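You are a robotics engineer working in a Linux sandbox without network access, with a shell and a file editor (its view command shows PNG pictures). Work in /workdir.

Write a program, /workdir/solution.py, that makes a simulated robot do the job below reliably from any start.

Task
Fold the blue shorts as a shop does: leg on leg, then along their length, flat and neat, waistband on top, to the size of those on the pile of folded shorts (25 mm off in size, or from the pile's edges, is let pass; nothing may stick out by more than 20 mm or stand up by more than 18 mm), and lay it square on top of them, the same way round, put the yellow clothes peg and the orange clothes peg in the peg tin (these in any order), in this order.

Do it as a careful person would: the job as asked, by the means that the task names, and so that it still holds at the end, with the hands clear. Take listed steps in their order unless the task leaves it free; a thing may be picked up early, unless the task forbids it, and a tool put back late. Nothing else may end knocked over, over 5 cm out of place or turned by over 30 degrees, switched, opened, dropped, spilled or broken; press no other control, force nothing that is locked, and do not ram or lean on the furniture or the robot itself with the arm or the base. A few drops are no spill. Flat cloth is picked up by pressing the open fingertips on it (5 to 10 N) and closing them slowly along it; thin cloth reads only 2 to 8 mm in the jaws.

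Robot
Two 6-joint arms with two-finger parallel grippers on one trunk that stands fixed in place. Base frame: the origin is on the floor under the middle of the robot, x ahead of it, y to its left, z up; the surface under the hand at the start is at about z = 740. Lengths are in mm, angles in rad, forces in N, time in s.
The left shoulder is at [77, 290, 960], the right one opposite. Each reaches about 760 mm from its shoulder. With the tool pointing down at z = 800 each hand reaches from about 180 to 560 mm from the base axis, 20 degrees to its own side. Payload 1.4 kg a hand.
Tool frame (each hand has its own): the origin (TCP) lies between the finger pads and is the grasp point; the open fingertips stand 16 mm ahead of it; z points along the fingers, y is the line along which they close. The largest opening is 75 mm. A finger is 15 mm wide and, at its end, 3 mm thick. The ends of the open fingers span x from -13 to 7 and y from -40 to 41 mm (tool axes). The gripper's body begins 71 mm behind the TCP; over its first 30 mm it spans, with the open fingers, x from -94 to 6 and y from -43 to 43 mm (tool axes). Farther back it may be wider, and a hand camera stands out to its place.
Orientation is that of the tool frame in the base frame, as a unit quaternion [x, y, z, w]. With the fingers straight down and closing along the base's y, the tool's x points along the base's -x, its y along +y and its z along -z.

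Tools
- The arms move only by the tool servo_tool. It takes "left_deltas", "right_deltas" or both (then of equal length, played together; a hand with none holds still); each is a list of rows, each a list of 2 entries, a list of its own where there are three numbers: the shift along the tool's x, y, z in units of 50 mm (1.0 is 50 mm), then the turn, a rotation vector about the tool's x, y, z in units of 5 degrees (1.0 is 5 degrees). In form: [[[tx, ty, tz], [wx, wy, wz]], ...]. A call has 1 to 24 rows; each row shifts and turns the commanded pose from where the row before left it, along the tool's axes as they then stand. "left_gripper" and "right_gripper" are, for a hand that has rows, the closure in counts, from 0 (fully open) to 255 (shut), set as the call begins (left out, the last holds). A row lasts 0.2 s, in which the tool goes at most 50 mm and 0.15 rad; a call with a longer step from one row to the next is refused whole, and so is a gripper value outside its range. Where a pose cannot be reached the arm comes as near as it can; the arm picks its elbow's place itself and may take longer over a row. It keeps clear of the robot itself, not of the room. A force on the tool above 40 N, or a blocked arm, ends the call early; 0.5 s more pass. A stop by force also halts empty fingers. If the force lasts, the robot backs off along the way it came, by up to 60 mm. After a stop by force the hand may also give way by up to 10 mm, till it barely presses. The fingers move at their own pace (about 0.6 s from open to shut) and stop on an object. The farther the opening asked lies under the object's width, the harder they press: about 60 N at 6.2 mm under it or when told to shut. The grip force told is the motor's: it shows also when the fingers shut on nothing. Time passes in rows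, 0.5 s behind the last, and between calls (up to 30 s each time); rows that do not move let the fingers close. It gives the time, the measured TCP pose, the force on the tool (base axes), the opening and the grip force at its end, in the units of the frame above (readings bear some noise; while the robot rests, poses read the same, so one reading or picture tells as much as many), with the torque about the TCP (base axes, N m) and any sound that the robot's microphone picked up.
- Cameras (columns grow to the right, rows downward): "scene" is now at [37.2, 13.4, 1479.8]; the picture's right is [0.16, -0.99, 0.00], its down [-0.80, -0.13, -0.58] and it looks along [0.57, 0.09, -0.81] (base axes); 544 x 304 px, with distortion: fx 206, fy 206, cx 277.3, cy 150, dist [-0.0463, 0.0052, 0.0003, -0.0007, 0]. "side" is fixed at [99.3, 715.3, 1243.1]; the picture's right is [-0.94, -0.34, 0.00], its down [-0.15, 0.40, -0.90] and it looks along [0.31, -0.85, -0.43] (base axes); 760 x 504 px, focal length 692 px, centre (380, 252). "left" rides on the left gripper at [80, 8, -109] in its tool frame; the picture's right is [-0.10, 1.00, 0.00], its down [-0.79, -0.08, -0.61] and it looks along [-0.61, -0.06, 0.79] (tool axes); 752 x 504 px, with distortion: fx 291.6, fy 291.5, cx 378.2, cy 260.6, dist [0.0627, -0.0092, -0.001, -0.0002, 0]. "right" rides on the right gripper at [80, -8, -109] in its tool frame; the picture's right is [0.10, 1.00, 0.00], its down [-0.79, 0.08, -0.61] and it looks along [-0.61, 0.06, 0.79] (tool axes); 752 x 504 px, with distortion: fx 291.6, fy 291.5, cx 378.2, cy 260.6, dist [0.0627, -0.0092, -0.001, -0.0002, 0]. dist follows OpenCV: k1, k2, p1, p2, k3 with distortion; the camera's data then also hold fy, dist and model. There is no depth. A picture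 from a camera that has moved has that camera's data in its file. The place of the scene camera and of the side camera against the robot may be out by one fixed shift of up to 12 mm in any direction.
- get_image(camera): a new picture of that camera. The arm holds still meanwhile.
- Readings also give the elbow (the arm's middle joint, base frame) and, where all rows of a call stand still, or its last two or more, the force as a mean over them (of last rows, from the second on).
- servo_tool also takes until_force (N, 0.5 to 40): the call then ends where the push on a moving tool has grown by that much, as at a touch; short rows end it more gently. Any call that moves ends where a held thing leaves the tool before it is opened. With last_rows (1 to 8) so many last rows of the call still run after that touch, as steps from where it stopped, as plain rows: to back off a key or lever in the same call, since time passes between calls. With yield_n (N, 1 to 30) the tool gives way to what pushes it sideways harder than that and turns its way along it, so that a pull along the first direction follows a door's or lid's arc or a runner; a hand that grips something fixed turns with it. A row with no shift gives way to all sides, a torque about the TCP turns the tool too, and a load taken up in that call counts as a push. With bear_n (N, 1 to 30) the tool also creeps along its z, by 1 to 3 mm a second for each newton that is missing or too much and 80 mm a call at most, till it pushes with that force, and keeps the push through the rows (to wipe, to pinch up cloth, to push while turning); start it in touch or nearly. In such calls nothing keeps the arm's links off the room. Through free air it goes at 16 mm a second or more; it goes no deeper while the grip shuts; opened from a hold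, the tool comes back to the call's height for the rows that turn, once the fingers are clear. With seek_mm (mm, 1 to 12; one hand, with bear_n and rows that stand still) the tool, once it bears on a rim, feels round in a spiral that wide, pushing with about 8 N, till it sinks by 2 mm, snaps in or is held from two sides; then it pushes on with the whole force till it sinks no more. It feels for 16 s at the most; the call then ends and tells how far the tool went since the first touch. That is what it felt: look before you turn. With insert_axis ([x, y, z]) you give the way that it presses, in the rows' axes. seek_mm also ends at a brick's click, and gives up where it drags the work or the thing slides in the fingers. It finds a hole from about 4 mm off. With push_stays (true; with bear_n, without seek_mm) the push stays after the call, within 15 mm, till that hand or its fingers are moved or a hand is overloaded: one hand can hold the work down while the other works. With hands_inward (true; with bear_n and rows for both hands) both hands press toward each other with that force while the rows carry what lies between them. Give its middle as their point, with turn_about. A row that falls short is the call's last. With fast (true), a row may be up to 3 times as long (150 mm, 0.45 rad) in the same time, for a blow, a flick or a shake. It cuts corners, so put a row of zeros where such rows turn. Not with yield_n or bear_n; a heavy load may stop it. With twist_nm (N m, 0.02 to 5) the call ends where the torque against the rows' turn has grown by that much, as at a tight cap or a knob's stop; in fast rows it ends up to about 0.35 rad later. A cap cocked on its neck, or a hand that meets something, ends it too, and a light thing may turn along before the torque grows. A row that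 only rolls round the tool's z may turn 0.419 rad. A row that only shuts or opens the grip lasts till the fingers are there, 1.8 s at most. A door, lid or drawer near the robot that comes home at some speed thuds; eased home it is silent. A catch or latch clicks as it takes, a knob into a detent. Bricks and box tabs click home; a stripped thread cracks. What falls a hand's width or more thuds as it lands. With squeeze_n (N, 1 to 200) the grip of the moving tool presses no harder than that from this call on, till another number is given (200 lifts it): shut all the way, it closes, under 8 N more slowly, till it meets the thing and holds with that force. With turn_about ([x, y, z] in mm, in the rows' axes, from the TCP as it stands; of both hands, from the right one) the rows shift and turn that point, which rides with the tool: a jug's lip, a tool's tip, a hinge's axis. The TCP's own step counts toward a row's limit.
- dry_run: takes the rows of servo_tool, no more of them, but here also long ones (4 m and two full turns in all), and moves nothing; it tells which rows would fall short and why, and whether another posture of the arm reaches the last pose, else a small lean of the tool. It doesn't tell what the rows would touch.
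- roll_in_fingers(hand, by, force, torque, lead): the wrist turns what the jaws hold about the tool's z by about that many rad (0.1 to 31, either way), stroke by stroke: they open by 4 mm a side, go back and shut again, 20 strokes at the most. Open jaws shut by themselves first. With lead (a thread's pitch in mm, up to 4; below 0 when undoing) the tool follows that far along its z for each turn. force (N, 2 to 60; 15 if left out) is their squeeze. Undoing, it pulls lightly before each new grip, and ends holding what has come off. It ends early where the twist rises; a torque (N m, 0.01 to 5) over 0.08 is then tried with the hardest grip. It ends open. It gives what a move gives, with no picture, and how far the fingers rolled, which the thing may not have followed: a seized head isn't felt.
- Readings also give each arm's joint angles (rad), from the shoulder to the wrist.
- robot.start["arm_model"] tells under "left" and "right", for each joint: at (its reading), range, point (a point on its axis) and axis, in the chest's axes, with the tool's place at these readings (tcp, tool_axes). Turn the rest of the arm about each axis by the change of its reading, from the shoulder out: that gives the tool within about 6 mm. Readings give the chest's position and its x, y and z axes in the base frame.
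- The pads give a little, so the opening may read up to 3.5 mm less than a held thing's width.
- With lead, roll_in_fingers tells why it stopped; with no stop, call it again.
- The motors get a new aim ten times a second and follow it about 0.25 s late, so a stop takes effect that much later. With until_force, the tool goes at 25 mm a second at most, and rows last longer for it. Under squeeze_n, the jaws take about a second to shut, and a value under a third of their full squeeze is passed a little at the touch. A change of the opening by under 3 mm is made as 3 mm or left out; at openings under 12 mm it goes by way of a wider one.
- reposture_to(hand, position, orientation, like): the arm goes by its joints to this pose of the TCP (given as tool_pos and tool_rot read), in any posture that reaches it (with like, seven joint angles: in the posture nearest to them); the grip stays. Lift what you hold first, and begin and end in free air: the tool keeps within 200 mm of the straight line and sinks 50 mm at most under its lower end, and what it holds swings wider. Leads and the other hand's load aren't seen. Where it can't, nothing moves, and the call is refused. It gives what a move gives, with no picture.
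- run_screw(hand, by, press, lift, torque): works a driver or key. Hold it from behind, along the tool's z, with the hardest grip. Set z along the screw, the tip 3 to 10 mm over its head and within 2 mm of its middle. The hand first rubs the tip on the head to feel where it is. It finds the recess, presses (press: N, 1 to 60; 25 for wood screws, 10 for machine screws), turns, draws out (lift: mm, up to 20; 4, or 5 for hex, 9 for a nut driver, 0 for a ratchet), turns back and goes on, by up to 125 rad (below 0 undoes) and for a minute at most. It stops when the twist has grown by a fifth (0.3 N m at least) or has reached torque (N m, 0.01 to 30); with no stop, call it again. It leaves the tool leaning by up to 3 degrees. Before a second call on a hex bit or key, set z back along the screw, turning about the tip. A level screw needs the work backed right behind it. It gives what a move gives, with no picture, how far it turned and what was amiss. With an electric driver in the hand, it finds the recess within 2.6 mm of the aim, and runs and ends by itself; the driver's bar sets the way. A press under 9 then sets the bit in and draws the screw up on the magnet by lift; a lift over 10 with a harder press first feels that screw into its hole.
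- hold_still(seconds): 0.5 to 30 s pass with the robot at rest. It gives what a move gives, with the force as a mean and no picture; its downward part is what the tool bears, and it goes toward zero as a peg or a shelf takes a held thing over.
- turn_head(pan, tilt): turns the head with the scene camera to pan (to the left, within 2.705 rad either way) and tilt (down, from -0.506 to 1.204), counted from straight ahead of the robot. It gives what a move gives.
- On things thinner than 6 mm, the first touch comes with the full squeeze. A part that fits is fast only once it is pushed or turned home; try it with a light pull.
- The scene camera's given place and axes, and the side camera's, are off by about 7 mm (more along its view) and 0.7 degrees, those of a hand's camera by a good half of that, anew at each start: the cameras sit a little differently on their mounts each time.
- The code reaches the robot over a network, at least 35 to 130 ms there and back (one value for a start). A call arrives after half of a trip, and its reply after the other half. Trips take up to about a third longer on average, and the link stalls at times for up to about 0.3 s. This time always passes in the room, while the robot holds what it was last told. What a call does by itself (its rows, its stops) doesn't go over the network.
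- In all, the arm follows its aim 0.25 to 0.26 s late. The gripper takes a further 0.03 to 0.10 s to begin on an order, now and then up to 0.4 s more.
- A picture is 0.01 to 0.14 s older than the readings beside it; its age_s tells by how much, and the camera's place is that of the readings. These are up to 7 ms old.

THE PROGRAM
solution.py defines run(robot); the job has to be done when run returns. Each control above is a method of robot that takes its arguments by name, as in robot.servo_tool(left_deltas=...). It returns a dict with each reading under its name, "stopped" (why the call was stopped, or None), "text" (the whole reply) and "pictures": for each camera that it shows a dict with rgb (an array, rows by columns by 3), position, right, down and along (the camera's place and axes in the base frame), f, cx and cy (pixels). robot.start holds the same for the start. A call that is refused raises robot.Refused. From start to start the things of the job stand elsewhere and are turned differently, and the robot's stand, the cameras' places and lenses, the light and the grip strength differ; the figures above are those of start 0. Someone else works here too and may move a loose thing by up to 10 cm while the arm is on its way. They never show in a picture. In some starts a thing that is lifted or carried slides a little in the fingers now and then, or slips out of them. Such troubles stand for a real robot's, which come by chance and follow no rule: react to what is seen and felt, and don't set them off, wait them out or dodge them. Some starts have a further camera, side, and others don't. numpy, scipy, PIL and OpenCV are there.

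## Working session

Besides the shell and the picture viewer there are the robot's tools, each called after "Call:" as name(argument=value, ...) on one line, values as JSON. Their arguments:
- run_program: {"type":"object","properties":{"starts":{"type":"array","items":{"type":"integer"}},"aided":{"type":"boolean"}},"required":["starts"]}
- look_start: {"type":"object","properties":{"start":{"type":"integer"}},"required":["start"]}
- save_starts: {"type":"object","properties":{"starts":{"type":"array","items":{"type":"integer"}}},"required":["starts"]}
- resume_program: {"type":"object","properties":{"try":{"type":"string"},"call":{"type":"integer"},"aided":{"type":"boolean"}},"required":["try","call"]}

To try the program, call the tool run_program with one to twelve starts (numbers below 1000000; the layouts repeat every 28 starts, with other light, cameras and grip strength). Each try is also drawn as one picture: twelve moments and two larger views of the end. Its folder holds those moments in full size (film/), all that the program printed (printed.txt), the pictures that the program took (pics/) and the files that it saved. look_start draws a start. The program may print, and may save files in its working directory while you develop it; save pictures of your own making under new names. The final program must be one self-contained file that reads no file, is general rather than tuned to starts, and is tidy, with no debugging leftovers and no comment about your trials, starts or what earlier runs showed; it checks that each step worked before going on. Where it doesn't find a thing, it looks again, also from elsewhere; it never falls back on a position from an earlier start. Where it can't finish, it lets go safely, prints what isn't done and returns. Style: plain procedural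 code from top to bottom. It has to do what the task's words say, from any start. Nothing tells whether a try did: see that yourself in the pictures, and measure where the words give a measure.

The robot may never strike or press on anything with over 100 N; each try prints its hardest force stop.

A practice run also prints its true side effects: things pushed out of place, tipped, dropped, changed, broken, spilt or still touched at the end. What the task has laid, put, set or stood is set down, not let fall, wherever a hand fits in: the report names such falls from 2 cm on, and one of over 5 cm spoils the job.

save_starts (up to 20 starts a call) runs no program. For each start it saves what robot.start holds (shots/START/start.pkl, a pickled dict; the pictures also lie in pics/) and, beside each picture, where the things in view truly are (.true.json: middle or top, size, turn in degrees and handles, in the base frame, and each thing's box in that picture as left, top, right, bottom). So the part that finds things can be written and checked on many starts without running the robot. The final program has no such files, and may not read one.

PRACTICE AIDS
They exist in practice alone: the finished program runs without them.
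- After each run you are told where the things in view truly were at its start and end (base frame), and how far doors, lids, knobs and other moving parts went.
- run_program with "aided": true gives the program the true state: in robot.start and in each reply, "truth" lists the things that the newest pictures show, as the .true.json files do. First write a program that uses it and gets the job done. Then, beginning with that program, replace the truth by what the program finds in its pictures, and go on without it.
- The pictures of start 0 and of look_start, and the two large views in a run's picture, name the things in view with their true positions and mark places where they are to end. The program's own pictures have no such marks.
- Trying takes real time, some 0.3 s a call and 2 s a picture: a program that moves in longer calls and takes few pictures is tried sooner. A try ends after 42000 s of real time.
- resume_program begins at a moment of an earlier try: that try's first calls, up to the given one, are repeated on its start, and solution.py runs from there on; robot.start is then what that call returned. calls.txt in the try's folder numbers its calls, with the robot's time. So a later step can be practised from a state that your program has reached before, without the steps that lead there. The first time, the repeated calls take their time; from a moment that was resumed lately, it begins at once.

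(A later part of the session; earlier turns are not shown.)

```bash
cd /workdir; sed -n 441,900p dev/sol.py; cat dev/devtail.py; cat dev/e17.py; cat dev/mt.sh
```

```text
    def misfit(q, tolerance):
        robust = tolerance * np.sqrt(np.log1p((gaps(q) / tolerance) ** 2))
        return np.concatenate([robust * np.sqrt(30 / len(rays)), q / [12, 12, 8, 2, 2, 2]])

    q = np.zeros(6)
    for tolerance in (20, 6, 2):
        q = least_squares(misfit, q, args=(tolerance,), x_scale=[4, 4, 4, 1, 1, 1], max_nfev=40).x
    if (gaps(q) < 4).mean() < 0.6 or np.linalg.norm(q[:3]) > 55 or np.linalg.norm(q[3:]) > 10:
        return False
    state['hand error'][hand] = q[:3], Rotation.from_rotvec(q[3:], degrees=True).as_matrix()
    return True


def locate_from(poses, colour, z, outline, frame, width):
    """Take the hands to these poses and locate them there, else from higher up."""
    go(poses, 100, grip=width)
    lost = list(poses)
    for _ in range(3):
        set_fingers(lost, width)
        lost = [hand for hand in lost if not locate_hand(hand, colour, z, outline, frame)]
        if not lost:
            return True
        shift(lost, np.array([0, 0, 40]), 45)
    return False


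# ---------------------------------------------------------------- leg on leg

def hem_in_view(frame):
    rgb, _ = top_view(look('scene'), TABLE_Z, (-16, -6, -280, 280), 2.0, frame)
    return coloured(rgb, 'table').mean() > 0.5


def slide_shorts_out(frame):
    """Press on the shorts with both hands and slide them away from the robot's platform."""
    slide = np.array([max(243 - frame[0], 30), 0, 0])
    spots = {LEFT: point(frame, 400, 165, CLOTH_Z), RIGHT: point(frame, 400, -165, CLOTH_Z)}
    poses = {hand: (spot, leaning(hand, spot + slide, 0)) for hand, spot in spots.items()}
    go({hand: (p + [-40, 0, 150], r) for hand, (p, r) in poses.items()}, 100)
    press(poses, 75, 18)
    shift(HANDS, slide, 15)
    shift(HANDS, np.array([-20, 0, 110]), 45)
    stand_aside()


def survey_flat_shorts():
    """Their frame, once they lie clear of the platform. Their size tells the scene camera's height."""
    scale = search(find_flat_shorts, 'the flat blue shorts')[1]
    height = state['robot'].start['pictures']['scene']['position'][2] - CLOTH_Z
    state['camera error']['scene'][2] += height * (1 / scale - 1)
    for slides_left in (2, 1, 0):
        frame = search(find_flat_shorts, 'the flat blue shorts')[0]
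        if hem_in_view(frame) or not slides_left:
            return frame
        slide_shorts_out(frame)


def pinch_hem(frame, rot):
    """Gather the left leg's hem near its corner. One finger starts off the edge, so that both plies come along."""
    for u, least in ((18, 2.9), (18, 2.9), (24, 2.9), (14, 0.7), (28, 0.7)):
        press({LEFT: (point(frame, u, 280, CLOTH_Z), rot)}, 54, 19)
        pinch([LEFT])
        if opening(LEFT) > least:
            return
        set_fingers([LEFT], 54)
        shift([LEFT], np.array([0, 0, 55]), 45)
    raise Failed('cannot pinch the hem')


def across_rotation(frame, u, z, roll, stretch):
    """The least tilt, and its rotation, in which the left hand reaches the far leg's outer edge."""
    for tilt in (0, 10, 15, 20, 25, 30, 35):
        rot = downward(frame[2] - 90, tilt)
        if reachable(LEFT, as_read(LEFT, (point(frame, u, -296, z), rot @ turn('x', roll))), stretch):
            break
    return tilt, rot


def smooth_hem(frame):
    """The pinched corner stays standing. Spread the fingers behind it: the lower holds, the other strokes."""
    rot = across_rotation(frame, 100, 790, 7, 498)[1]
    for u in (100, 68):
        press({LEFT: (point(frame, u, -290, HALVED_Z), rot @ turn('x', 7))}, 18, 18)
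        for width in (37, 56, 75):
            shift([LEFT], turn('z', frame[2]) @ [-13, 0, 0], grip=width)
        go({LEFT: (as_true(LEFT, state['aim'][LEFT])[0], rot @ turn('x', -4))})
        shift([LEFT], np.array([0, 0, 65]))


def fold_leg_on_leg():
    frame = survey_flat_shorts()
    heading = frame[2]
    tilt = across_rotation(frame, 85, 790, 0, 492)[0]
    go({LEFT: (point(frame, 70, 170, 820), downward(heading))}, 100, grip=40)
    set_fingers([LEFT], 40)
    align_hand_camera(LEFT)

    # Locate the hand where it will let go, then where it will pinch.
    errors = []
    for v, rot in ((-295, downward(heading - 90, tilt)), (285, downward(heading + 90, tilt))):
        go({LEFT: (point(frame, 50, 0, 850), downward(heading))}, 100)
        if not locate_from({LEFT: (point(frame, 35, v, 805), rot)}, 'blue', CLOTH_Z, FLAT_SHORTS, frame, 40):
            raise Failed('the hand camera does not see the hem where it should be')
        errors.append(state['hand error'][LEFT])
    state['camera error']['scene'][:2] -= (errors[0][0] + errors[1][0])[:2] / 2

    # A low arc that bulges forward keeps the leg taut, so that it lands without pleats.
    pinch_hem(frame, downward(heading + 90, tilt))
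    end = point(frame, 50, -within(frame, fingertips(LEFT))[1] - 2, CLOTH_Z + 38)
    state['hand error'][LEFT] = errors[0]
    start = as_true(LEFT, state['aim'][LEFT])[0]
    arc = []
    for s in np.linspace(0, 1, 25)[1:]:
        tip = start + (end - start) * s + turn('z', heading) @ [80 * np.sin(np.pi * s) ** 0.8, 0, 0]
        tip[2] = CLOTH_Z + np.interp(s, [0, 0.04, 0.1, 0.17, 0.25, 0.42, 0.93, 1], [0, 36, 59, 69, 69, 56, 54, 44])
        arc.append((tip, downward(heading + 90 - 180 * min(1, 2 * s) ** 0.8, tilt * abs(2 * s - 1))))
    follow({LEFT: arc}, 149)
    settle(LEFT, end, 2)
    shift([LEFT], np.array([0, 0, CLOTH_Z + 12 - fingertips(LEFT)[2]]), 12)
    set_fingers([LEFT], 30)
    shift([LEFT], np.array([0, 0, 65]))
    smooth_hem(frame)
    go({LEFT: (np.array([330, 200, 950.0]), downward(-40, 10))}, 100)
    stand_aside()


# ---------------------------------------------------------------- along the length, onto the pile

def holding(frame, u, z, pitch, right_tilt):
    """Both hands' poses on a line across the frame, the fingers pitched forward by pitch.

    The right hand is tilted only as far as its reach needs, to keep its camera over the cloth.
    The left turns with the pitch to point along its arm, which lets it reach farthest.
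    """
    forward = turn('y', -pitch)
    rots = {LEFT: turn('z', -np.interp(pitch, [60, 90], [0, 12])) @ forward @ downward(-90, 33),
            RIGHT: forward @ downward(85, right_tilt)}
    return {hand: (point(frame, u, state['grips'][hand], z), turn('z', frame[2]) @ rots[hand]) for hand in HANDS}


def sagged(waypoints):
    return {hand: [(w[hand][0] + state['sag'][hand], w[hand][1]) for w in waypoints] for hand in HANDS}


def carry(waypoints, step):
    return follow(sagged(waypoints), step)


def over_pile(pile, u, z, pitch, right_tilt=-8, stretch=506):
    """Holding poses within reach: the left hand may pitch more and the right less, else u is cut short."""
    def reaches(hand, pose):
        return reachable(hand, as_read(hand, (pose[0] + state['sag'][hand], pose[1])), stretch)

    for u in np.arange(u, u - 300, -4):
        lefts = [holding(pile, u, z, p, right_tilt)[LEFT] for p in np.arange(pitch, 91, 5)]
        left = next((pose for pose in lefts if reaches(LEFT, pose)), None)
        if left:
            rights = [holding(pile, u, z, p, right_tilt)[RIGHT] for p in np.arange(pitch, 25, -5)]
            return {LEFT: left, RIGHT: next((pose for pose in rights if reaches(RIGHT, pose)), rights[0])}
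    raise Failed('the pile is out of reach')


def allow_for_sag(poses, axes):
    """Add what the hands miss the poses by to their later aims, sideways alike for both."""
    misses = np.array([poses[hand][0] - fingertips(hand) for hand in HANDS])
    misses[:, 1] = misses[:, 1].mean()
    for hand, miss in zip(HANDS, misses):
        state['sag'][hand] = np.clip(state['sag'][hand] + miss * axes, -40, 40)


def pinch_across(poses, hands):
    """Gather both legs in each of the hands. The opening tells one leg from two."""
    press({hand: poses[hand] for hand in hands}, 75, 22)
    pinch(hands)
    for roll in (0, 4, -4):
        weak = [hand for hand in hands if opening(hand) < 5.5]
        if not weak:
            break
        set_fingers(weak, 75)
        if roll:
            press({hand: (poses[hand][0], poses[hand][1] @ turn('x', roll)) for hand in weak}, 75, 26)
        else:
            shift(weak, np.array([0, 0, -6]))
        pinch(weak)
    if min(map(opening, HANDS)) < 1:
        raise Failed('cannot pinch the shorts across')


def lift_halved_shorts(pile):
    """Lift them by their cross fold, so that waist and hem hang down side by side."""
    frame, _, edge = search(find_halved_shorts, 'the shorts lying leg on leg')
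    outline = cv2.approxPolyDP(edge.astype(np.float32), 2, True)[:, 0]
    local = within(frame, edge)
    fold = np.median(local[(abs(local[:, 0] - 225) < 25) & (local[:, 1] > -100), 1])
    frame = np.array([*point(frame, 0, fold, 0)[:2], frame[2]])
    state['grips'] = {LEFT: -24, RIGHT: -250}
    state['sag'] = {hand: np.zeros(3) for hand in HANDS}

    # Locate the empty hands over the pile, in the posture in which they will lay the shorts down.
    if not locate_from(over_pile(pile, 20, 890, 50, 0), 'red', PILE_EDGE_Z, PILE, pile, 75):
        print('The hand cameras did not both match the pile.')
    errors_at_pile = dict(state['hand error'])

    tilt = next((t for t in (15, 20, 25, 30)
                 if reachable(RIGHT, holding(frame, FOLD_U + 13, 785, 0, t)[RIGHT], 500)), 35)
    if not locate_from(holding(frame, FOLD_U + 10, 840, 0, tilt), 'blue', HALVED_Z, outline, np.zeros(3), 75):
        print('The hand cameras did not both match the shorts.')
    spots, weak = holding(frame, FOLD_U, HALVED_Z - 2, 0, tilt), HANDS
    for attempts_left in (2, 1, 0):
        pinch_across(spots, weak)
        left = within(frame, fingertips(LEFT))[1]
        state['grips'] = {LEFT: left, RIGHT: left - np.linalg.norm(fingertips(LEFT) - fingertips(RIGHT)) + 2}
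        carry([holding(frame, FOLD_U, 800, 0, tilt), holding(frame, FOLD_U, 880, 12, tilt - 2)], 40)
        weak = [hand for hand in HANDS if opening(hand) < 4.3]
        if not weak or not attempts_left:
            break
        carry([holding(frame, FOLD_U, 760, 0, tilt)], 30)
        set_fingers(weak, 75)
    carry([holding(frame, FOLD_U, 950, 25, tilt - 5), holding(frame - [0, 110, 0], FOLD_U, 1090, 45, tilt - 15)], 40)
    state['hand error'].update(errors_at_pile)
    state['grips'] = {hand: v + 7 for hand, v in state['grips'].items()}


def lay_out(pile):
    """Swing the hanging ends out over the pile's far edge, then draw the fold back to its near edge."""
    reach = within(pile, over_pile(pile, 220, 962, 85)[LEFT][0])[0]
    far, swing = (reach, LOW_SWING) if reach > 215 else (min(reach, 150), LONG_SWING)

    def swung(u, height, stretch=506):
        return over_pile(pile, far + u, PILE_Z + height, np.interp(height, [70, 200, 300], [70, 85, 90]), -8, stretch)

    ready = swung(*swing[0])
    carry([ready] * 4, 40)
    allow_for_sag(ready, [0, 1, 1])
    carry([ready] * 5, 40)
    for stretch in range(506, 470, -6):
        path = [swung(u, height, stretch) for u, height in swing[1:]]
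        if 'every row is in reach' in state['robot'].dry_run(**deltas(row_poses(sagged(path), 149)))['text']:
            break
    carry(path, 149)
    near = over_pile(pile, 22, PILE_Z + 30, 50)
    carry([over_pile(pile, min(far - 50, 85), PILE_Z + 60, 55), near], 20)
    allow_for_sag(near, [1, 1, 1])


def blue_over_pile(pile):
    """Where the scene camera sees blue at the packet's height, and that grid's u and v."""
    rgb, uv = top_view(look('scene'), PILE_Z + 16, (-80, 420, -420, 120), 2.0, pile)
    return cv2.morphologyEx(coloured(rgb, 'blue'), cv2.MORPH_OPEN, np.ones((3, 3))) > 0, uv[:, 0, 0], uv[0, :, 1]


def measure_waistband(blue, u, v):
    """The u of its edge (median and least) and the v of its left and right ends."""
    band = (u > 235) & (u < 260)
    left = np.median(np.where(blue, v, -420).max(1)[band])
    right = np.median(np.where(blue, v, 120).min(1)[band])
    edge = np.where(blue, u[:, None], -80).max(0)[abs(v - np.clip(left, -60, 60) + 95) < 70]
    return np.median(edge), edge.min(), left, right


def fold_onto_pile():
    pile = search(find_pile, 'the pile of folded shorts')[0]
    lift_halved_shorts(pile)
    seen = find_pile(look('scene'))
    if seen is not None and np.linalg.norm(seen[0][:2] - pile[:2]) > 15:
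        pile = seen[0]
    for attempts_left in (2, 1, 0):
        if min(map(opening, HANDS)) < 1:
            raise Failed('the shorts slipped out of the fingers')
        lay_out(pile)
        waist, shortest, left, right = measure_waistband(*blue_over_pile(pile))
        print(f'Laid out: waistband at {waist:.0f} (least {shortest:.0f}), from {left:.0f} to {right:.0f}.')
        if (waist > 255 and shortest > 240) or not attempts_left:
            break
        state['sag'] = {hand: sag * [0, 1, 0] for hand, sag in state['sag'].items()}
        carry([over_pile(pile, 40, 900, 70), over_pile(pile, 40, 1080, 85)], 35)
    down = over_pile(pile, 14, PILE_Z + 11, 48, 5)
    carry([down], 12)
    for _ in range(2):
        allow_for_sag(down, [1, 1, 1])
        carry([down], 12)
    set_fingers(HANDS, 22)
    shift(HANDS, turn('z', pile[2]) @ [-45, 0, 55], 15)
    shift(HANDS, np.array([-30, 0, 90]), 45)
    stand_aside()
    waist, shortest, left, right = measure_waistband(*blue_over_pile(pile))
    print(f'On the pile: waistband at {waist:.0f} (least {shortest:.0f}), from {left:.0f} to {right:.0f}.')
    return max(abs(waist - PILE_LENGTH), PILE_LENGTH - shortest, abs(left)) < 25


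# ---------------------------------------------------------------- the pegs

def peg_pose(peg, z):
    """Fingers across the peg, leaning back near the platform and forward near the pile."""
    heading = (peg[2] + 90) % 180 - 90
    if peg[0] < 235:
        heading = np.clip(heading, -35, 35)
    options = [(np.array([*point((*peg[:2], h), -15, 0, 0)[:2], z]), downward(h, tilt))
               for tilt in (12 if peg[0] > 320 else -6, 25) for h in (heading, heading - np.copysign(180, heading))]
    return next((pose for pose in options if reachable(RIGHT, (pose[0] * [1, 1, 0] + [0, 0, 800], pose[1]))), options[0])


def holds_peg():
    return 10 < opening(RIGHT) < 30 and state['reading']['right_gripper_force'] > 5


def peg_view(peg, z):
    """As for the grip, but far enough ahead for the hand camera to see past the platform."""
    tip, rot = peg_pose(peg, z)
    return np.maximum(tip, [255, -np.inf, 0]), rot


def pick_up_peg(colour, peg):
    """Gives the height of the fingertips at the grip, or None if the peg is not in the hand."""
    go({RIGHT: peg_view(peg, 880)}, 100, grip=45)
    for _ in range(4):
        go({RIGHT: peg_view(peg, 820)}, 100)
        seen = find_peg(look(RIGHT), colour, around(peg, 170), 1.0)
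        if seen is None:
            return None
        peg, moved = seen, np.linalg.norm(seen[:2] - peg[:2])
        if moved < 35:
            break
    go({RIGHT: peg_view(peg, 780)})
    seen = find_peg(look(RIGHT), colour, around(peg, 100), 1.0)
    if seen is None or np.linalg.norm(seen[:2] - peg[:2]) > 20:
        return None
    settle(RIGHT, peg_pose(seen, 772)[0], 3)
    shift([RIGHT], np.array([0, 0, -36]), 8)
    set_fingers([RIGHT], 0, squeeze_n=25)
    z = fingertips(RIGHT)[2]
    return z if holds_peg() and shift([RIGHT], np.array([0, 0, 42])) and holds_peg() else None


def held_peg_middle(picture, colour):
    """How far along x the held peg's middle lies from the fingertips, from the end that the camera sees."""
    tip = fingertips(RIGHT)
    rgb, uv = top_view(picture, tip[2] + 15, (-80, 20, -20, 20), 1.0, (*tip[:2], 0))
    along = uv[coloured(rgb, colour) > 0][:, 0]
    return np.clip(np.percentile(along, 1) + PEG_LENGTH / 2, -30, 30) if len(along) > 100 else 4


def lies_in_tin(picture, colour, tin):
    rgb, xy = top_view(picture, TABLE_Z + 14, around(tin, 50), 1.0)
    return coloured(rgb, colour)[np.linalg.norm(xy - tin, axis=-1) < 42].sum() > 250


def set_peg_down(z):
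    """Lower the fingertips slowly to z and let go. They shut again on the way up, to catch on nothing."""
    shift([RIGHT], np.array([0, 0, z - fingertips(RIGHT)[2]]), 6)
    set_fingers([RIGHT], opening(RIGHT) + 7)
    shift([RIGHT], np.array([0, 0, 35]), 8)
    shift([RIGHT], np.array([0, 0, 55]), 15, grip=12)


def set_peg_in_tin(colour, tin, z, side):
    """Carry the peg low, lift it over the rim and let go just above the tin's floor."""
    rot = downward(0, 8 if tin[0] > 320 else -6)
    here = fingertips(RIGHT)
    way = np.array([*(tin - here[:2]), 0])
    rise = here + way * max(0, 1 - 125 / np.linalg.norm(way))
    held = state['aim'][RIGHT][1]
    if not follow({RIGHT: [(rise, held), (np.array([*rise[:2], z + 80]), held), (np.array([*tin, z + 80]), rot)]}, 45):
        return False
    for _ in range(4):
        picture = look(RIGHT)
        seen = find_tin(picture, around(tin, 170), 1.0)
        if seen is None or not holds_peg():
            return False
        if np.linalg.norm(seen - tin) < 25:
            break
        tin = seen
        go({RIGHT: (np.array([*tin, z + 80]), rot)})
    come_down_to(RIGHT, np.array([seen[0] - held_peg_middle(picture, colour) - 8, seen[1] + side, z + 66]))
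    set_peg_down(z + 19)
    return lies_in_tin(look(RIGHT), colour, seen)


def put_peg_away(colour, side):
    for _ in range(5):
        tin = search(find_tin, 'the peg tin')
        if lies_in_tin(look('scene'), colour, tin):
            return True
        peg = search(lambda picture: find_peg(picture, colour), f'the {colour} peg')
        z = pick_up_peg(colour, peg)
        above = state['aim'][RIGHT]
        done = z is not None and set_peg_in_tin(colour, tin, z, side)
        if holds_peg():
            go({RIGHT: (above[0] + [0, 0, 40], above[1])})
            set_peg_down((z or TABLE_Z) + 5)
        shift([RIGHT], np.array([0, 0, max(890 - fingertips(RIGHT)[2], 0)]), 45)
        stand_aside([RIGHT])
        if done:
            return True
    return False


# ---------------------------------------------------------------- the job

def let_go():
    """Lower whatever is still held, open the fingers and take the hands away."""
    busy = [hand for hand in HANDS if 1 < opening(hand) < 25]
    if busy:
        shift(busy, np.array([0, 0, min(0, 800 - min(fingertips(hand)[2] for hand in busy))]), until_force=15)
    set_fingers(HANDS, 35)
    shift(HANDS, np.array([0, 0, 90]))
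    stand_aside()


def fold_shorts():
    fold_leg_on_leg()
    return fold_onto_pile()


def run(robot):
    state.update({'robot': robot, 'reading': robot.start, 'head': None,
                  'camera error': {camera: np.zeros(3) for camera in ('scene', *HANDS)},
                  'hand error': {hand: (np.zeros(3), np.eye(3)) for hand in HANDS}})
    state['aim'] = {hand: read(hand) for hand in HANDS}
    stand_aside()
    steps = (('the blue shorts folded square on the pile', fold_shorts),
             ('the yellow peg in the tin', lambda: put_peg_away('yellow', -7)),
             ('the orange peg in the tin', lambda: put_peg_away('orange', 7)))
    for name, step in steps:
        try:
            print('Done:' if step() else 'Not done:', name)
        except (Failed, robot.Refused) as reason:
            print(f'Not done: {name} ({reason})')
            let_go()


# ---- development logging
import traceback,re
np.set_printoptions(precision=1,suppress=True,linewidth=200)
def print(*a):
    with open('log.txt','a') as f: f.write(' '.join(str(x) for x in a)+'\n')
def _st(tag,hands=HANDS):
    r=state['reading']
    print(tag,'t=%.0f'%r['time_s'],*[f"| {h[0]} {fingertips(h).round().astype(int)} d={(read(h)[0]-state['aim'][h][0]).round().astype(int)} Fz={r[h+'_wrist_force'][2]:.0f} w={opening(h)}" for h in hands])
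def _truth(name='blue shorts'):
    return next((t for t in state.get('truth') or [] if t['name']==name and 'centre' in t),None)
def look(camera):
    r=state['robot'].get_image(camera=camera); state['truth']=r.get('truth')
    for t in r.get('truth') or []:
        if t['name']=='folded red shorts' and 'centre' in t: state['tpile']=np.array([*point((*t['centre'][:2],t['yaw']+90),-139,158,0)[:2],t['yaw']+90])
    return corrected(r['pictures'][camera],camera)
def _rep(tag,frame=None,full=False):
    t=_truth()
    if t is None: return
    c=np.array(t['own_corners']+[t['neck']]); f=state.get('tpile') if frame is None else frame
    if f is not None: print('   ',tag,'top',t['top_z'],np.c_[within(f,c),c[:,2]].round().astype(int).tolist())
    if f is not None and full:
        c=np.array(t['corners']+[t['centre']]); print('        box',np.c_[within(f,c),c[:,2]].round().astype(int).tolist(),t.get('lies_open'),{k:v for k,v in t.items() if k not in ('name','centre','corners','top_z','own_corners','neck','box','lies_open')})
def _wrap(name,after):
    f=globals()[name]
    def g(*a,**k):
        r=f(*a,**k); after(r,*a); return r
    globals()[name]=g
_wrap('locate_hand',lambda r,h,*a:print('  locate',h,a[0],r,state['hand error'][h][0].round(),Rotation.from_matrix(state['hand error'][h][1]).as_rotvec(degrees=True)))
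_wrap('align_hand_camera',lambda r,h:print('  mount',state['camera error'][h]))
_wrap('survey_flat_shorts',lambda r:(print('flat',r),_rep('true',np.zeros(3))))
_wrap('press',lambda r,p,*a:(_st('press',list(p)),[look(h) for h in p if PRESSPICS]))
_wrap('pinch',lambda r,h:_st('pinch',h))
_wrap('find_halved_shorts',lambda r,p:(print('halved',r and r[0],'scene err',state['camera error']['scene']),_rep('true',np.zeros(3))))
_wrap('find_pile',lambda r,p:print('pile',r and r[0],'true',state.get('tpile')))
_wrap('lift_halved_shorts',lambda r,p:(_st('hang'),print('  grips',np.array(list(state['grips'].values())))))
_wrap('allow_for_sag',lambda r,p,a:_st('sag'))
_wrap('blue_over_pile',lambda r,p:_rep('REP',full=True))
_wrap('held_peg_middle',lambda r,*a:print('  held middle %.0f'%r))
_wrap('pick_up_peg',lambda r,c,p:_st(f'pick {c} {p} {r}',[RIGHT]))
_wrap('set_peg_in_tin',lambda r,c,t,*a:print('  set',r,t,*[np.array((_truth(n) or {}).get('centre',[0])) for n in (c+' clothes peg','peg tin')]))
_follow=follow
def follow(*a,**k):
    t0=state['reading']['time_s']; r=_follow(*a,**k); x=state['reading']['text']
    if 'out of reach' in x: print('   !!',[l[:200] for l in x.split('\n') if 'out of reach' in l],[np.round(apart(state['aim'][h],read(h)),2).tolist() for h in HANDS])
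    elif max(apart(state['aim'][h],read(h))[0] for h in a[0])>55: print('   ??',[np.round(apart(state['aim'][h],read(h)),2).tolist() for h in HANDS],[l[:160] for l in x.split('\n') if not re.match(r'(time_s|left_|right_|chest|head|left joints|right joints)',l)][:3])
    return r
_wrap('set_fingers',lambda r,h,w:_st('release',h) if w==22 else None)
class _Dry:
    def __init__(s,r): s.r=r
    def __getattr__(s,n): return getattr(s.r,n)
    def dry_run(s,**k):
        r=s.r.dry_run(**k); print('   dry',r['text'][:200]); return r
    def reposture_to(s,**k):
        print('   REPOSTURE',k['hand'],np.round(apart(state['aim'][k['hand']],read(k['hand'])),2)); return s.r.reposture_to(**k)
_run=run
def run(robot):
    try: _run(_Dry(robot)); _st('end',[])
    except Exception: print(traceback.format_exc())
PRESSPICS=False


# ---- experiment
PEGX=[325,370,286,245,272,318,296,345,211,256,377,382,371,308,344,283,346,293,399,347,321,351,304,313,353,426,354,326]
def layout():
    t=next((t for t in state['robot'].start.get('truth') or [] if t['name']=='yellow clothes peg' and 'centre' in t),None)
    return 0 if t is None else int(np.argmin(abs(np.array(PEGX)-t['centre'][0])))
def snap(tag,cams=('left',)):
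    for c in cams:
        r=state['robot'].get_image(camera=c); state['truth']=r.get('truth')
    t=_truth(); f=state['frame']; p=fingertips(LEFT)
    if t is None: return
    c=np.array(t['own_corners']); print('  #',tag,np.r_[within(f,p),p[2]].round().astype(int).tolist(),'w',opening(LEFT),np.c_[within(state['F'],c),c[:,2]].round().astype(int).tolist())
def _F(r,*a):
    t=_truth(); state['F']=np.array([*np.array(t['own_corners'])[:2,:2].mean(0),0]); state['frame']=r
_wrap('survey_flat_shorts',_F)
_ph=pinch_hem
def pinch_hem(frame,rot):
    global pinch
    p=pinch; roll=ROLLS[layout()%len(ROLLS)]; print('ROLL',roll)
    def q(h): p(h); snap('shut')
    pinch=q
    try: return _ph(frame,rot@turn('x',roll))
    finally: pinch=p
_sm=smooth_hem
def smooth_hem(*a):
    snap('ear'); _sm(*a); snap('flat')
ROLLS=(0,)
mkdir -p /tmp/mock; cd /tmp/mock; python - "$@" <<'P'
import sys; sys.path.insert(0,'/workdir/dev')
import m2
for i in sys.argv[1:]: m2.go(int(i),'/workdir/solution.py')
P
```

```bash
cd /workdir/dev; cat ev.py; cat lat.py; cat top.py; cat summ.sh; python ev.py 025; ls ../runs | tail -30
```

```text
"""ev.py runs... : the packet's extents in the pile's true frame, from the true points"""
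import sys,re,glob,ast,numpy as np
R=[]
for d in sorted(sum([glob.glob(f'/workdir/runs/{a}_start*') for a in sys.argv[1:]],[])):
    try: t=open(d+'/log.txt').read()
    except: continue
    r=re.findall(r'REP top (\S+) (\[.*\])\n +box (\[\[.*?\]\])',t)
    if not r: continue
    s=int(d.split('start')[1]); top=float(r[-1][0]); own=np.array(ast.literal_eval(r[-1][1])); P=np.vstack([own,ast.literal_eval(r[-1][2])])
    e=np.array([P[:,0].min(),P[:,0].max()-278,P[:,1].max(),P[:,1].min()+317]); z=np.array([e[1]-e[0],e[2]-e[3]])
    bad=(abs(e)>25).any() or (abs(z)>25).any() or top>808
    R.append([*e,*z,top]); print(f'{d.split("/")[-1][:3]} {s:4d} L{s%28:<2d} near %4d far %4d left %4d right %4d | len %4d wid %4d | top %d'%(*e,*z,top),'waist2-1 %4d %4d'%tuple(own[2,:2]-own[3,:2]),'hem %4d %4d | %4d %4d'%(*own[0,:2],*own[1,:2]),'n=%d'%(len(r)-1),'BAD' if bad else '')
print('median',np.median(R,0),'mad',1.48*np.median(abs(R-np.median(R,0)),0).round())
import sys,re,glob,ast,numpy as np,sol as S
for d in sorted(sum([glob.glob(f'/workdir/runs/{a}_start*') for a in sys.argv[1:]],[])):
    try: t=open(d+'/log.txt').read()
    except: continue
    r=re.findall(r'REP top (\S+) (\[.*\])\n +box (\[\[.*?\]\])',t)
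    if not r: continue
    s=int(d.split('start')[1]); own=np.array(ast.literal_eval(r[-1][1])); box=np.array(ast.literal_eval(r[-1][2]))
    m=re.findall(r'^pile \[(.*?)\] true \[(.*?)\]',t,re.M)
    if not m: continue
    est,true=[np.array(x.split(),float) for x in m[0]]
    rel=re.search(r'release.*?l \[(.*?)\].*?r \[(.*?)\]',t); l,rr=[np.array(x.split(),float) for x in rel.groups()]
    g=np.array(re.search(r'grips \[(.*?)\]',t).group(1).split(),float)
    nl=box[:4][np.argmax(box[:4,1]-box[:4,0])]; nr=box[:4][np.argmax(-box[:4,1]-box[:4,0])]
    meas=re.findall(r'On the pile: waistband at (\S+) \(least (\S+)\), from (\S+) to (\S+)\.',t)
    f=lambda a:'%4d %4d'%tuple(a[:2])
    print(f'{d.split("/")[-1][:3]} {s:4d} L{s%28:<2d} pile err',f(S.within(true,est[:2])),'%4.1f'%(est[2]-true[2]),'grip %4d'%g[0],'hands',f(S.within(est,l)),f(S.within(est,rr)),'| nearL',f(nl),'nearR',f(nr),'neck',f(own[4]),'cen',f(box[4]),'hem %d'%own[0,1],'meas',*(meas[0] if meas else ''))
"""top.py out run which cols res starts... : top views in the true pile frame of the scene pictures; which = 'last', or 'm' (each measure while holding)"""
import sys,glob,re,numpy as np,cv2,cam,sol as S
def info(run,s):
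    t=open(f'/workdir/runs/{run}_start{s}/log.txt').read()
    m=re.findall(r'^pile \[(.*?)\] true',t,re.M); pile=np.array(m[0].split(),float)
    m=re.search(r'scene err \[(.*?)\]',t); err=np.array(m.group(1).split(),float)
    return pile,err,t
def view(f,pile,err,res=1.0,z=790,area=(-80,380,-400,80)):
    p=cam.loadpic(f); p['position']=p['position']+err; p['axes']=np.array([p['right'],p['down'],p['along']]); p['rgb']=p['rgb'].astype(np.float32)
    im=np.nan_to_num(S.top_view(p,z,area,res,pile)[0])[::-1,::-1].clip(0,255).astype(np.uint8).copy()
    pts=np.array([((area[3]-v)/res,(area[1]-u)/res) for u,v in S.PILE]).round().astype(np.int32)
    for a in pts: cv2.circle(im,tuple(map(int,a)),2,(255,255,0),-1)
    return im
def tile(out,ims,cols):
    while len(ims)%cols: ims.append(np.zeros_like(ims[0]))
    cam.save(out,np.vstack([np.hstack(ims[i:i+cols]) for i in range(0,len(ims),cols)]))
def scenes(run,s): return sorted(glob.glob(f'/workdir/runs/{run}_start{s}/pics/*_scene.png'))
if __name__=='__main__':
    out,run,which,cols,res=sys.argv[1:6]; ims=[]
    for s in sys.argv[6:]:
        pile,err,t=info(run,s); fs=scenes(run,s)
        if which=='last': fs=fs[-1:]
        else: fs=[fs[int(k)] for k in which.split(',')]
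        for f in fs:
            im=view(f,pile,err,float(res)); cv2.putText(im,s+' '+f.split('/')[-1][:3],(4,16),0,0.6,(255,255,0),2); ims.append(im)
    tile(out,ims,int(cols))
run=$1; shift; pat=$1; shift
for s in "$@"; do echo "== $s ($((s%28)))"; grep -E "$pat" /workdir/runs/${run}_start$s/log.txt | cut -c1-${W:-150} | sed 's/, /,/g; s/  */ /g'; done
025  450 L2  near   13 far   24 left   20 right    3 | len   11 wid   17 | top 807 waist2-1  -13  -10 hem  176 -314 |  165 -311 n=1 
025  452 L4  near    3 far    5 left  -13 right    7 | len    2 wid  -20 | top 815 waist2-1  -11  -11 hem  214 -308 |  205 -310 n=1 BAD
025  456 L8  near   -2 far    5 left   -5 right    0 | len    7 wid   -5 | top 802 waist2-1   -6    2 hem  203 -312 |  172 -317 n=1 
025  457 L9  near  -11 far    3 left   32 right   20 | len   14 wid   12 | top 813 waist2-1  -14    4 hem  204 -297 |  185 -277 n=1 BAD
025  458 L10 near  -46 far    4 left   -5 right   17 | len   50 wid  -22 | top 813 waist2-1  -17  -14 hem   96 -276 |    3 -300 n=1 BAD
025  459 L11 near    4 far   18 left  -17 right    6 | len   14 wid  -23 | top 805 waist2-1   -6  -14 hem  193 -311 |  117 -304 n=1 
025  462 L14 near    2 far    7 left   16 right   25 | len    5 wid   -9 | top 803 waist2-1  -13  -13 hem  161 -292 |  134 -287 n=1 
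025  464 L16 near    7 far   11 left   -2 right   -5 | len    4 wid    3 | top 805 waist2-1  -16    1 hem  202 -321 |  170 -322 n=1 
025  468 L20 near    2 far    3 left   12 right    2 | len    1 wid   10 | top 804 waist2-1  -17  -15 hem  188 -310 |  179 -315 n=1 
025  471 L23 near    7 far   13 left   12 right   12 | len    6 wid    0 | top 801 waist2-1  -16  -14 hem  209 -305 |  177 -292 n=1 
025  474 L26 near    8 far   12 left   30 right    4 | len    4 wid   26 | top 814 waist2-1  -12   22 hem  188 -313 |  163 -284 n=1 BAD
025  486 L10 near   -6 far   29 left   -2 right   12 | len   35 wid  -14 | top 803 waist2-1  -14  -20 hem  170 -305 |   79 -272 n=1 BAD
median [  2.5   9.    5.    6.5   6.5  -2.5 805. ] mad [ 5.92  5.92 14.8   8.88  5.92 20.72  2.96]
021_start401
021_start403
021_start415
022_start421
022_start422
022_start423
022_start424
022_start426
022_start430
022_start431
022_start433
022_start434
022_start436
022_start438
022_start445
023_start424
024_start0
025_start450
025_start452
025_start456
025_start457
025_start458
025_start459
025_start462
025_start464
025_start468
025_start471
025_start474
025_start486
026_start486
```

```bash
cd /workdir; cat runs/025_start457/log.txt | cut -c1-260; ls runs/025_start457 runs/025_start457/pics | head -70
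```

```text
flat [222.5 209.   -0.4]
    true top 757.0 [[215, -107, 746], [215, 527, 746], [695, 408, 747], [694, 15, 750], [695, 210, 743]]
  mount [-1. -3.  0.]
  locate left blue True [ -7. -21.   4.] [-1.5  0.7 -0.9]
  locate left blue True [ 5. 23.  0.] [ 1.   0.2 -1.3]
ROLL 0
press t=17 | l [243 490 744] d=[ 1  2 19] Fz=19 w=53.8
pinch t=24 | l [258 490 744] d=[16  2 19] Fz=17 w=3.5
  # shut [34, 281, 744] w 3.5 [[0, -318, 744], [22, 302, 753], [473, 203, 745], [478, -192, 749]]
  # ear [49, -286, 800] w 30.2 [[1, -320, 742], [15, -306, 763], [473, -181, 756], [478, -192, 748]]
press t=38 | l [323 -83 751] d=[ 5 -4 21] Fz=6 w=18.2
press t=46 | l [289 -82 752] d=[-1  3 22] Fz=7 w=18.2
  # flat [32, -286, 781] w 75.0 [[7, -326, 742], [7, -315, 756], [473, -181, 756], [478, -192, 748]]
pile [ 476.1 -101.2    2. ] true [469.6 -94.9   2. ]
halved [218.5 200.    1.3] scene err [ 1.4 -0.8  2.9]
    true top 765.0 [[222, -116, 742], [222, -105, 756], [688, 29, 756], [693, 18, 748], [686, 210, 750]]
  locate left red True [-7.  0. 31.] [-2.2 -3.6 -5.5]
  locate right red True [-6.  1. 13.] [ 3.5 -0.   4.1]
  locate left blue True [ 8. -5.  0.] [-4.5 -0.9 -0.6]
  locate right blue True [7. 5. 9.] [2.  0.6 3. ]
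press t=66 | l [424 175 746] d=[ 6 -1 22] Fz=13 w=75.0 | r [429 -47 754] d=[14  1 30] Fz=14 w=75.0
pinch t=72 | l [437 169 745] d=[19 -8 21] Fz=10 w=9.2 | r [426 -38 754] d=[11 10 30] Fz=12 w=6.8
hang t=76 | l [ 396   64 1107] d=[ -9   0 -14] Fz=-6 w=8.5 | r [ 410 -140 1086] d=[ 0 11 -8] Fz=0 w=6.5
  grips [ -26.1 -231.4]
pile [ 473.9 -102.3    2.7] true [469.6 -94.9   2. ]
sag t=78 | l [ 572 -119 1055] d=[ -5   5 -30] Fz=-1 w=8.2 | r [ 583 -325 1076] d=[-1  4 -9] Fz=1 w=6.5
   dry every row is in reach
sag t=85 | l [ 499 -126  812] d=[  0   5 -19] Fz=-4 w=7.8 | r [ 505 -337  802] d=[-1  0 -9] Fz=-3 w=6.2
    REP top 817.0 [[204, -295, 772], [185, -277, 773], [279, -156, 792], [288, -159, 774], [252, 28, 778]]
        box [[37, -284, 801], [204, -295, 772], [252, 28, 778], [5, -19, 816], [123, -128, 785]] 0.3 {}
Laid out: waistband at 261 (least 252), from 26 to -158.
sag t=86 | l [ 499 -127  813] d=[ 8  2 11] Fz=1 w=7.8 | r [ 503 -337  793] d=[ 5 -3  1] Fz=-2 w=6.2
sag t=88 | l [ 497 -131  801] d=[14 -5 29] Fz=4 w=7.8 | r [ 502 -335  795] d=[ 9 -4 13] Fz=4 w=6.2
release t=90 | l [ 499 -135  797] d=[ 22 -12  43] Fz=5 w=21.5 | r [ 500 -331  784] d=[10 -4 15] Fz=3 w=22.2
    REP top 813.0 [[204, -297, 773], [185, -277, 773], [267, -149, 791], [281, -153, 777], [235, 32, 766]]
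        box [[34, -288, 779], [204, -297, 773], [235, 32, 766], [-11, -24, 786], [115, -128, 783]] 0.31 {}
On the pile: waistband at 254 (least 190), from -52 to -152.
Not done: the blue shorts folded square on the pile
pick yellow [ 262.3 -137.8  -13.7] 742.7667929578339 t=108 | r [ 230 -139  769] d=[-2 -8 -7] Fz=-2 w=17.2
  held middle 5
  set True [ 348. -360.] [ 343. -366.  752.] [ 344. -357.  765.]
Done: the yellow peg in the tin
pick orange [ 369.7 -172.1   33.4] 740.95686631155 t=136 | r [ 338 -183  767] d=[-4 -4 -9] Fz=-4 w=16.2
  held middle 1
  set True [ 348. -360.] [ 339. -338.  753.] [ 344. -357.  765.]
Done: the orange peg in the tin
end t=149
runs/025_start457:
calls.txt
film
film.png
log.txt
pics
printed.txt
solution.py

runs/025_start457/pics:
000_left.json
000_left.png
000_right.json
000_right.png
000_scene.json
000_scene.png
000_side.json
000_side.png
003_scene.json
003_scene.png
004_scene.json
004_scene.png
005_scene.json
005_scene.png
008_left.json
008_left.png
013_left.json
013_left.png
017_left.json
017_left.png
024_left.json
024_left.png
033_left.json
033_left.png
051_left.json
051_left.png
054_scene.json
054_scene.png
055_scene.json
055_scene.png
058_left.json
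058_left.png
059_right.json
059_right.png
063_left.json
063_left.png
064_right.json
064_right.png
072_scene.json
072_scene.png
079_scene.json
079_scene.png
088_scene.json
088_scene.png
089_scene.json
089_scene.png
090_scene.json
090_scene.png
091_scene.json
091_scene.png
094_right.json
094_right.png
096_right.json
096_right.png
106_right.json
106_right.png
115_right.json
115_right.png
118_scene.json
118_scene.png
```

```bash
cd /workdir/dev; python top.py a 025 last 4 1.3 450 452 456 457 458 459 462 464 468 471 474 486; python lat.py 022 025; cat res.py | head -30
```

```text
022  421 L1  pile err    5    0 -0.5 grip  -25 hands   19  -29   14 -235 | nearL   -6  -28 nearR   -1 -261 neck  274    3 cen  125 -130 hem -300 meas 277 270 14 -180
022  422 L2  pile err   -1   -1 -0.7 grip  -24 hands   14  -27   13 -234 | nearL   12  -24 nearR   -6 -261 neck  293  -20 cen  129 -136 hem -305 meas 284 282 -4 -200
022  423 L3  pile err    0   -3 -1.0 grip  -26 hands    9  -27   12 -240 | nearL   10  -10 nearR   -6 -271 neck  273   -6 cen  129 -135 hem -309 meas 274 268 8 -190
022  424 L4  pile err    6   -7  0.6 grip  -30 hands   12  -37   11 -237 | nearL   12  -16 nearR   -9 -293 neck  278  -19 cen  120 -145 hem -334 meas 282 276 2 -204
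022  426 L6  pile err   -2    3 -1.1 grip  -23 hands    9  -27   10 -238 | nearL    5   -5 nearR   -9 -282 neck  268  -14 cen  118 -132 hem -301 meas 272 256 14 -194
022  430 L10 pile err   -2    3  0.0 grip  -27 hands   15  -33   12 -238 | nearL    7    6 nearR   23 -288 neck   14  -18 cen   82 -129 hem -273 meas 160 152 -420 120
022  431 L11 pile err    0   -5  0.4 grip  -23 hands   12  -24   12 -240 | nearL   27   -9 nearR   -4 -280 neck  293  -17 cen  133 -140 hem -319 meas 282 278 -2 -192
022  433 L13 pile err   -1    1 -0.5 grip  -26 hands   12  -30   14 -236 | nearL   -6  -20 nearR   -4 -271 neck  264    1 cen  118 -132 hem -309 meas 270 262 12 -184
022  434 L14 pile err   -1   -1  0.0 grip  -20 hands   13  -21   12 -222 | nearL    6  -15 nearR   -2 -251 neck  280    6 cen  123 -127 hem -312 meas 274 268 12 -177
022  436 L16 pile err    1   -7  0.2 grip  -22 hands    9  -25   11 -237 | nearL  121  107 nearR   -4 -273 neck  259    9 cen  136  -65 hem -102 meas 266 248 63 -174
022  438 L18 pile err   -6   -3 -1.5 grip  -27 hands   10  -30   13 -234 | nearL   12  -14 nearR   -4 -284 neck  280  -21 cen  124 -144 hem -328 meas 274 270 -6 -202
022  445 L25 pile err   -5   -2 -0.7 grip  -22 hands   16  -23   12 -231 | nearL   15  -15 nearR   -8 -266 neck  277   -7 cen  124 -137 hem -291 meas 270 266 0 -190
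025  450 L2  pile err    2   -1 -0.2 grip  -22 hands   15  -28   13 -228 | nearL   13  -11 nearR   13 -275 neck  274   19 cen  129 -129 hem -314 meas 274 268 22 -168
025  452 L4  pile err    0   -2  0.2 grip  -29 hands   14  -33   13 -234 | nearL   12  -22 nearR    3 -269 neck  279  -16 cen  131 -141 hem -308 meas 270 268 -10 -202
025  456 L8  pile err    1   -1 -0.7 grip  -23 hands   18  -33   14 -228 | nearL   13  -12 nearR   -2 -269 neck  275   -5 cen  128 -139 hem -312 meas 270 268 0 -190
025  457 L9  pile err    6   -6  0.0 grip  -26 hands   21  -34   15 -230 | nearL  -11  -24 nearR   34 -288 neck  235   32 cen  115 -128 hem -297 meas 254 190 -52 -152
025  458 L10 pile err    7    0  0.9 grip  -27 hands   19  -27   13 -241 | nearL    9   -5 nearR  -46 -286 neck  278  -13 cen  101 -135 hem -276 meas 270 268 0 -196
025  459 L11 pile err    1   -9  0.0 grip  -26 hands   14  -32   13 -235 | nearL   28  -18 nearR    4 -284 neck  293  -17 cen  136 -144 hem -311 meas 280 278 -10 -206
025  462 L14 pile err    1   -1  0.2 grip  -22 hands   18  -25   12 -227 | nearL    2  -15 nearR   12 -283 neck  267   11 cen  122 -130 hem -292 meas 266 258 18 -174
025  464 L16 pile err   -2   -9 -0.1 grip  -26 hands   12  -26   13 -235 | nearL   15  -13 nearR    7 -272 neck  270   -2 cen  130 -139 hem -321 meas 266 262 0 -186
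025  468 L20 pile err   -4    0 -1.0 grip  -22 hands   14  -23   15 -234 | nearL    2   -1 nearR    8 -285 neck  256    5 cen  117 -132 hem -310 meas 258 250 12 -178
025  471 L23 pile err   -3   -2 -0.8 grip  -26 hands   15  -31   14 -233 | nearL   13  -12 nearR    7 -268 neck  267    7 cen  129 -132 hem -305 meas 268 262 12 -180
025  474 L26 pile err   -6    0 -0.4 grip  -26 hands   14  -28   14 -233 | nearL    8   -6 nearR   15 -264 neck  252   21 cen  126 -123 hem -313 meas 264 218 -14 -160
025  486 L10 pile err    2   -3  0.5 grip  -25 hands   17  -29   14 -237 | nearL   16  -13 nearR   -6 -272 neck  294  -11 cen  133 -135 hem -305 meas 282 280 2 -190


# ---- resume harness: state just after the hem pinch
RES={21:dict(frame=[263.6,220.1,1.1],e=[([4,26,-10],[1.2,2,-4.8]),([0,1,-6],[0.8,1,-4.2])],d=[11,2,10],u=36),
     31:dict(frame=[269.8,223.6,0],e=[([4,15,-4],[-0.1,0.5,3.7]),([3,-5,1],[-2.2,1.2,1.9])],d=[6,2,17],u=36),
     26:dict(frame=[204.5,265.5,0.6],e=[([-5,20,-4],[-0.6,2.1,-4.6]),([-7,-3,-6],[-1.3,0.3,-4.1])],d=[6,5,12],u=36)}
def resume(robot):
    state.update({'robot': robot, 'reading': robot.start, 'head': HEAD_VIEWS[0],
                  'camera error': {camera: np.zeros(3) for camera in ('scene', *HANDS)},
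                  'hand error': {hand: (np.zeros(3), np.eye(3)) for hand in HANDS}})
    state['aim'] = {hand: read(hand) for hand in HANDS}
    R=RES[min(RES,key=lambda k:abs(k-robot.start['time_s']))]
    frame=np.array(R['frame']); errors=[(np.array(a,float),Rotation.from_rotvec(b,degrees=True).as_matrix()) for a,b in R['e']]
    tilt = next((t for t in (0, 10, 15, 20, 25) if reachable(LEFT, (point(frame, 45, -300, 790), downward(frame[2] - 90, t)), 500)), 30)
    state['hand error'][LEFT]=errors[1]
    state['aim'][LEFT]=(read(LEFT)[0]-R['d'], as_read(LEFT,(0,downward(frame[2]+90,tilt)@turn('x',-2)))[1])
    print('flat',frame); print('tilt',tilt)
    return frame,errors,R['u'],tilt
def snap(tag,frame,cams=('scene',)):
    for c in cams:
        try: r=state['robot'].get_image(camera=c); state['truth']=r.get('truth')
        except Exception: pass
    _st(tag,[LEFT]); _rep(tag,frame)
def run(robot):
    try: trial(*resume(robot))
    except Exception: print(traceback.format_exc())
```

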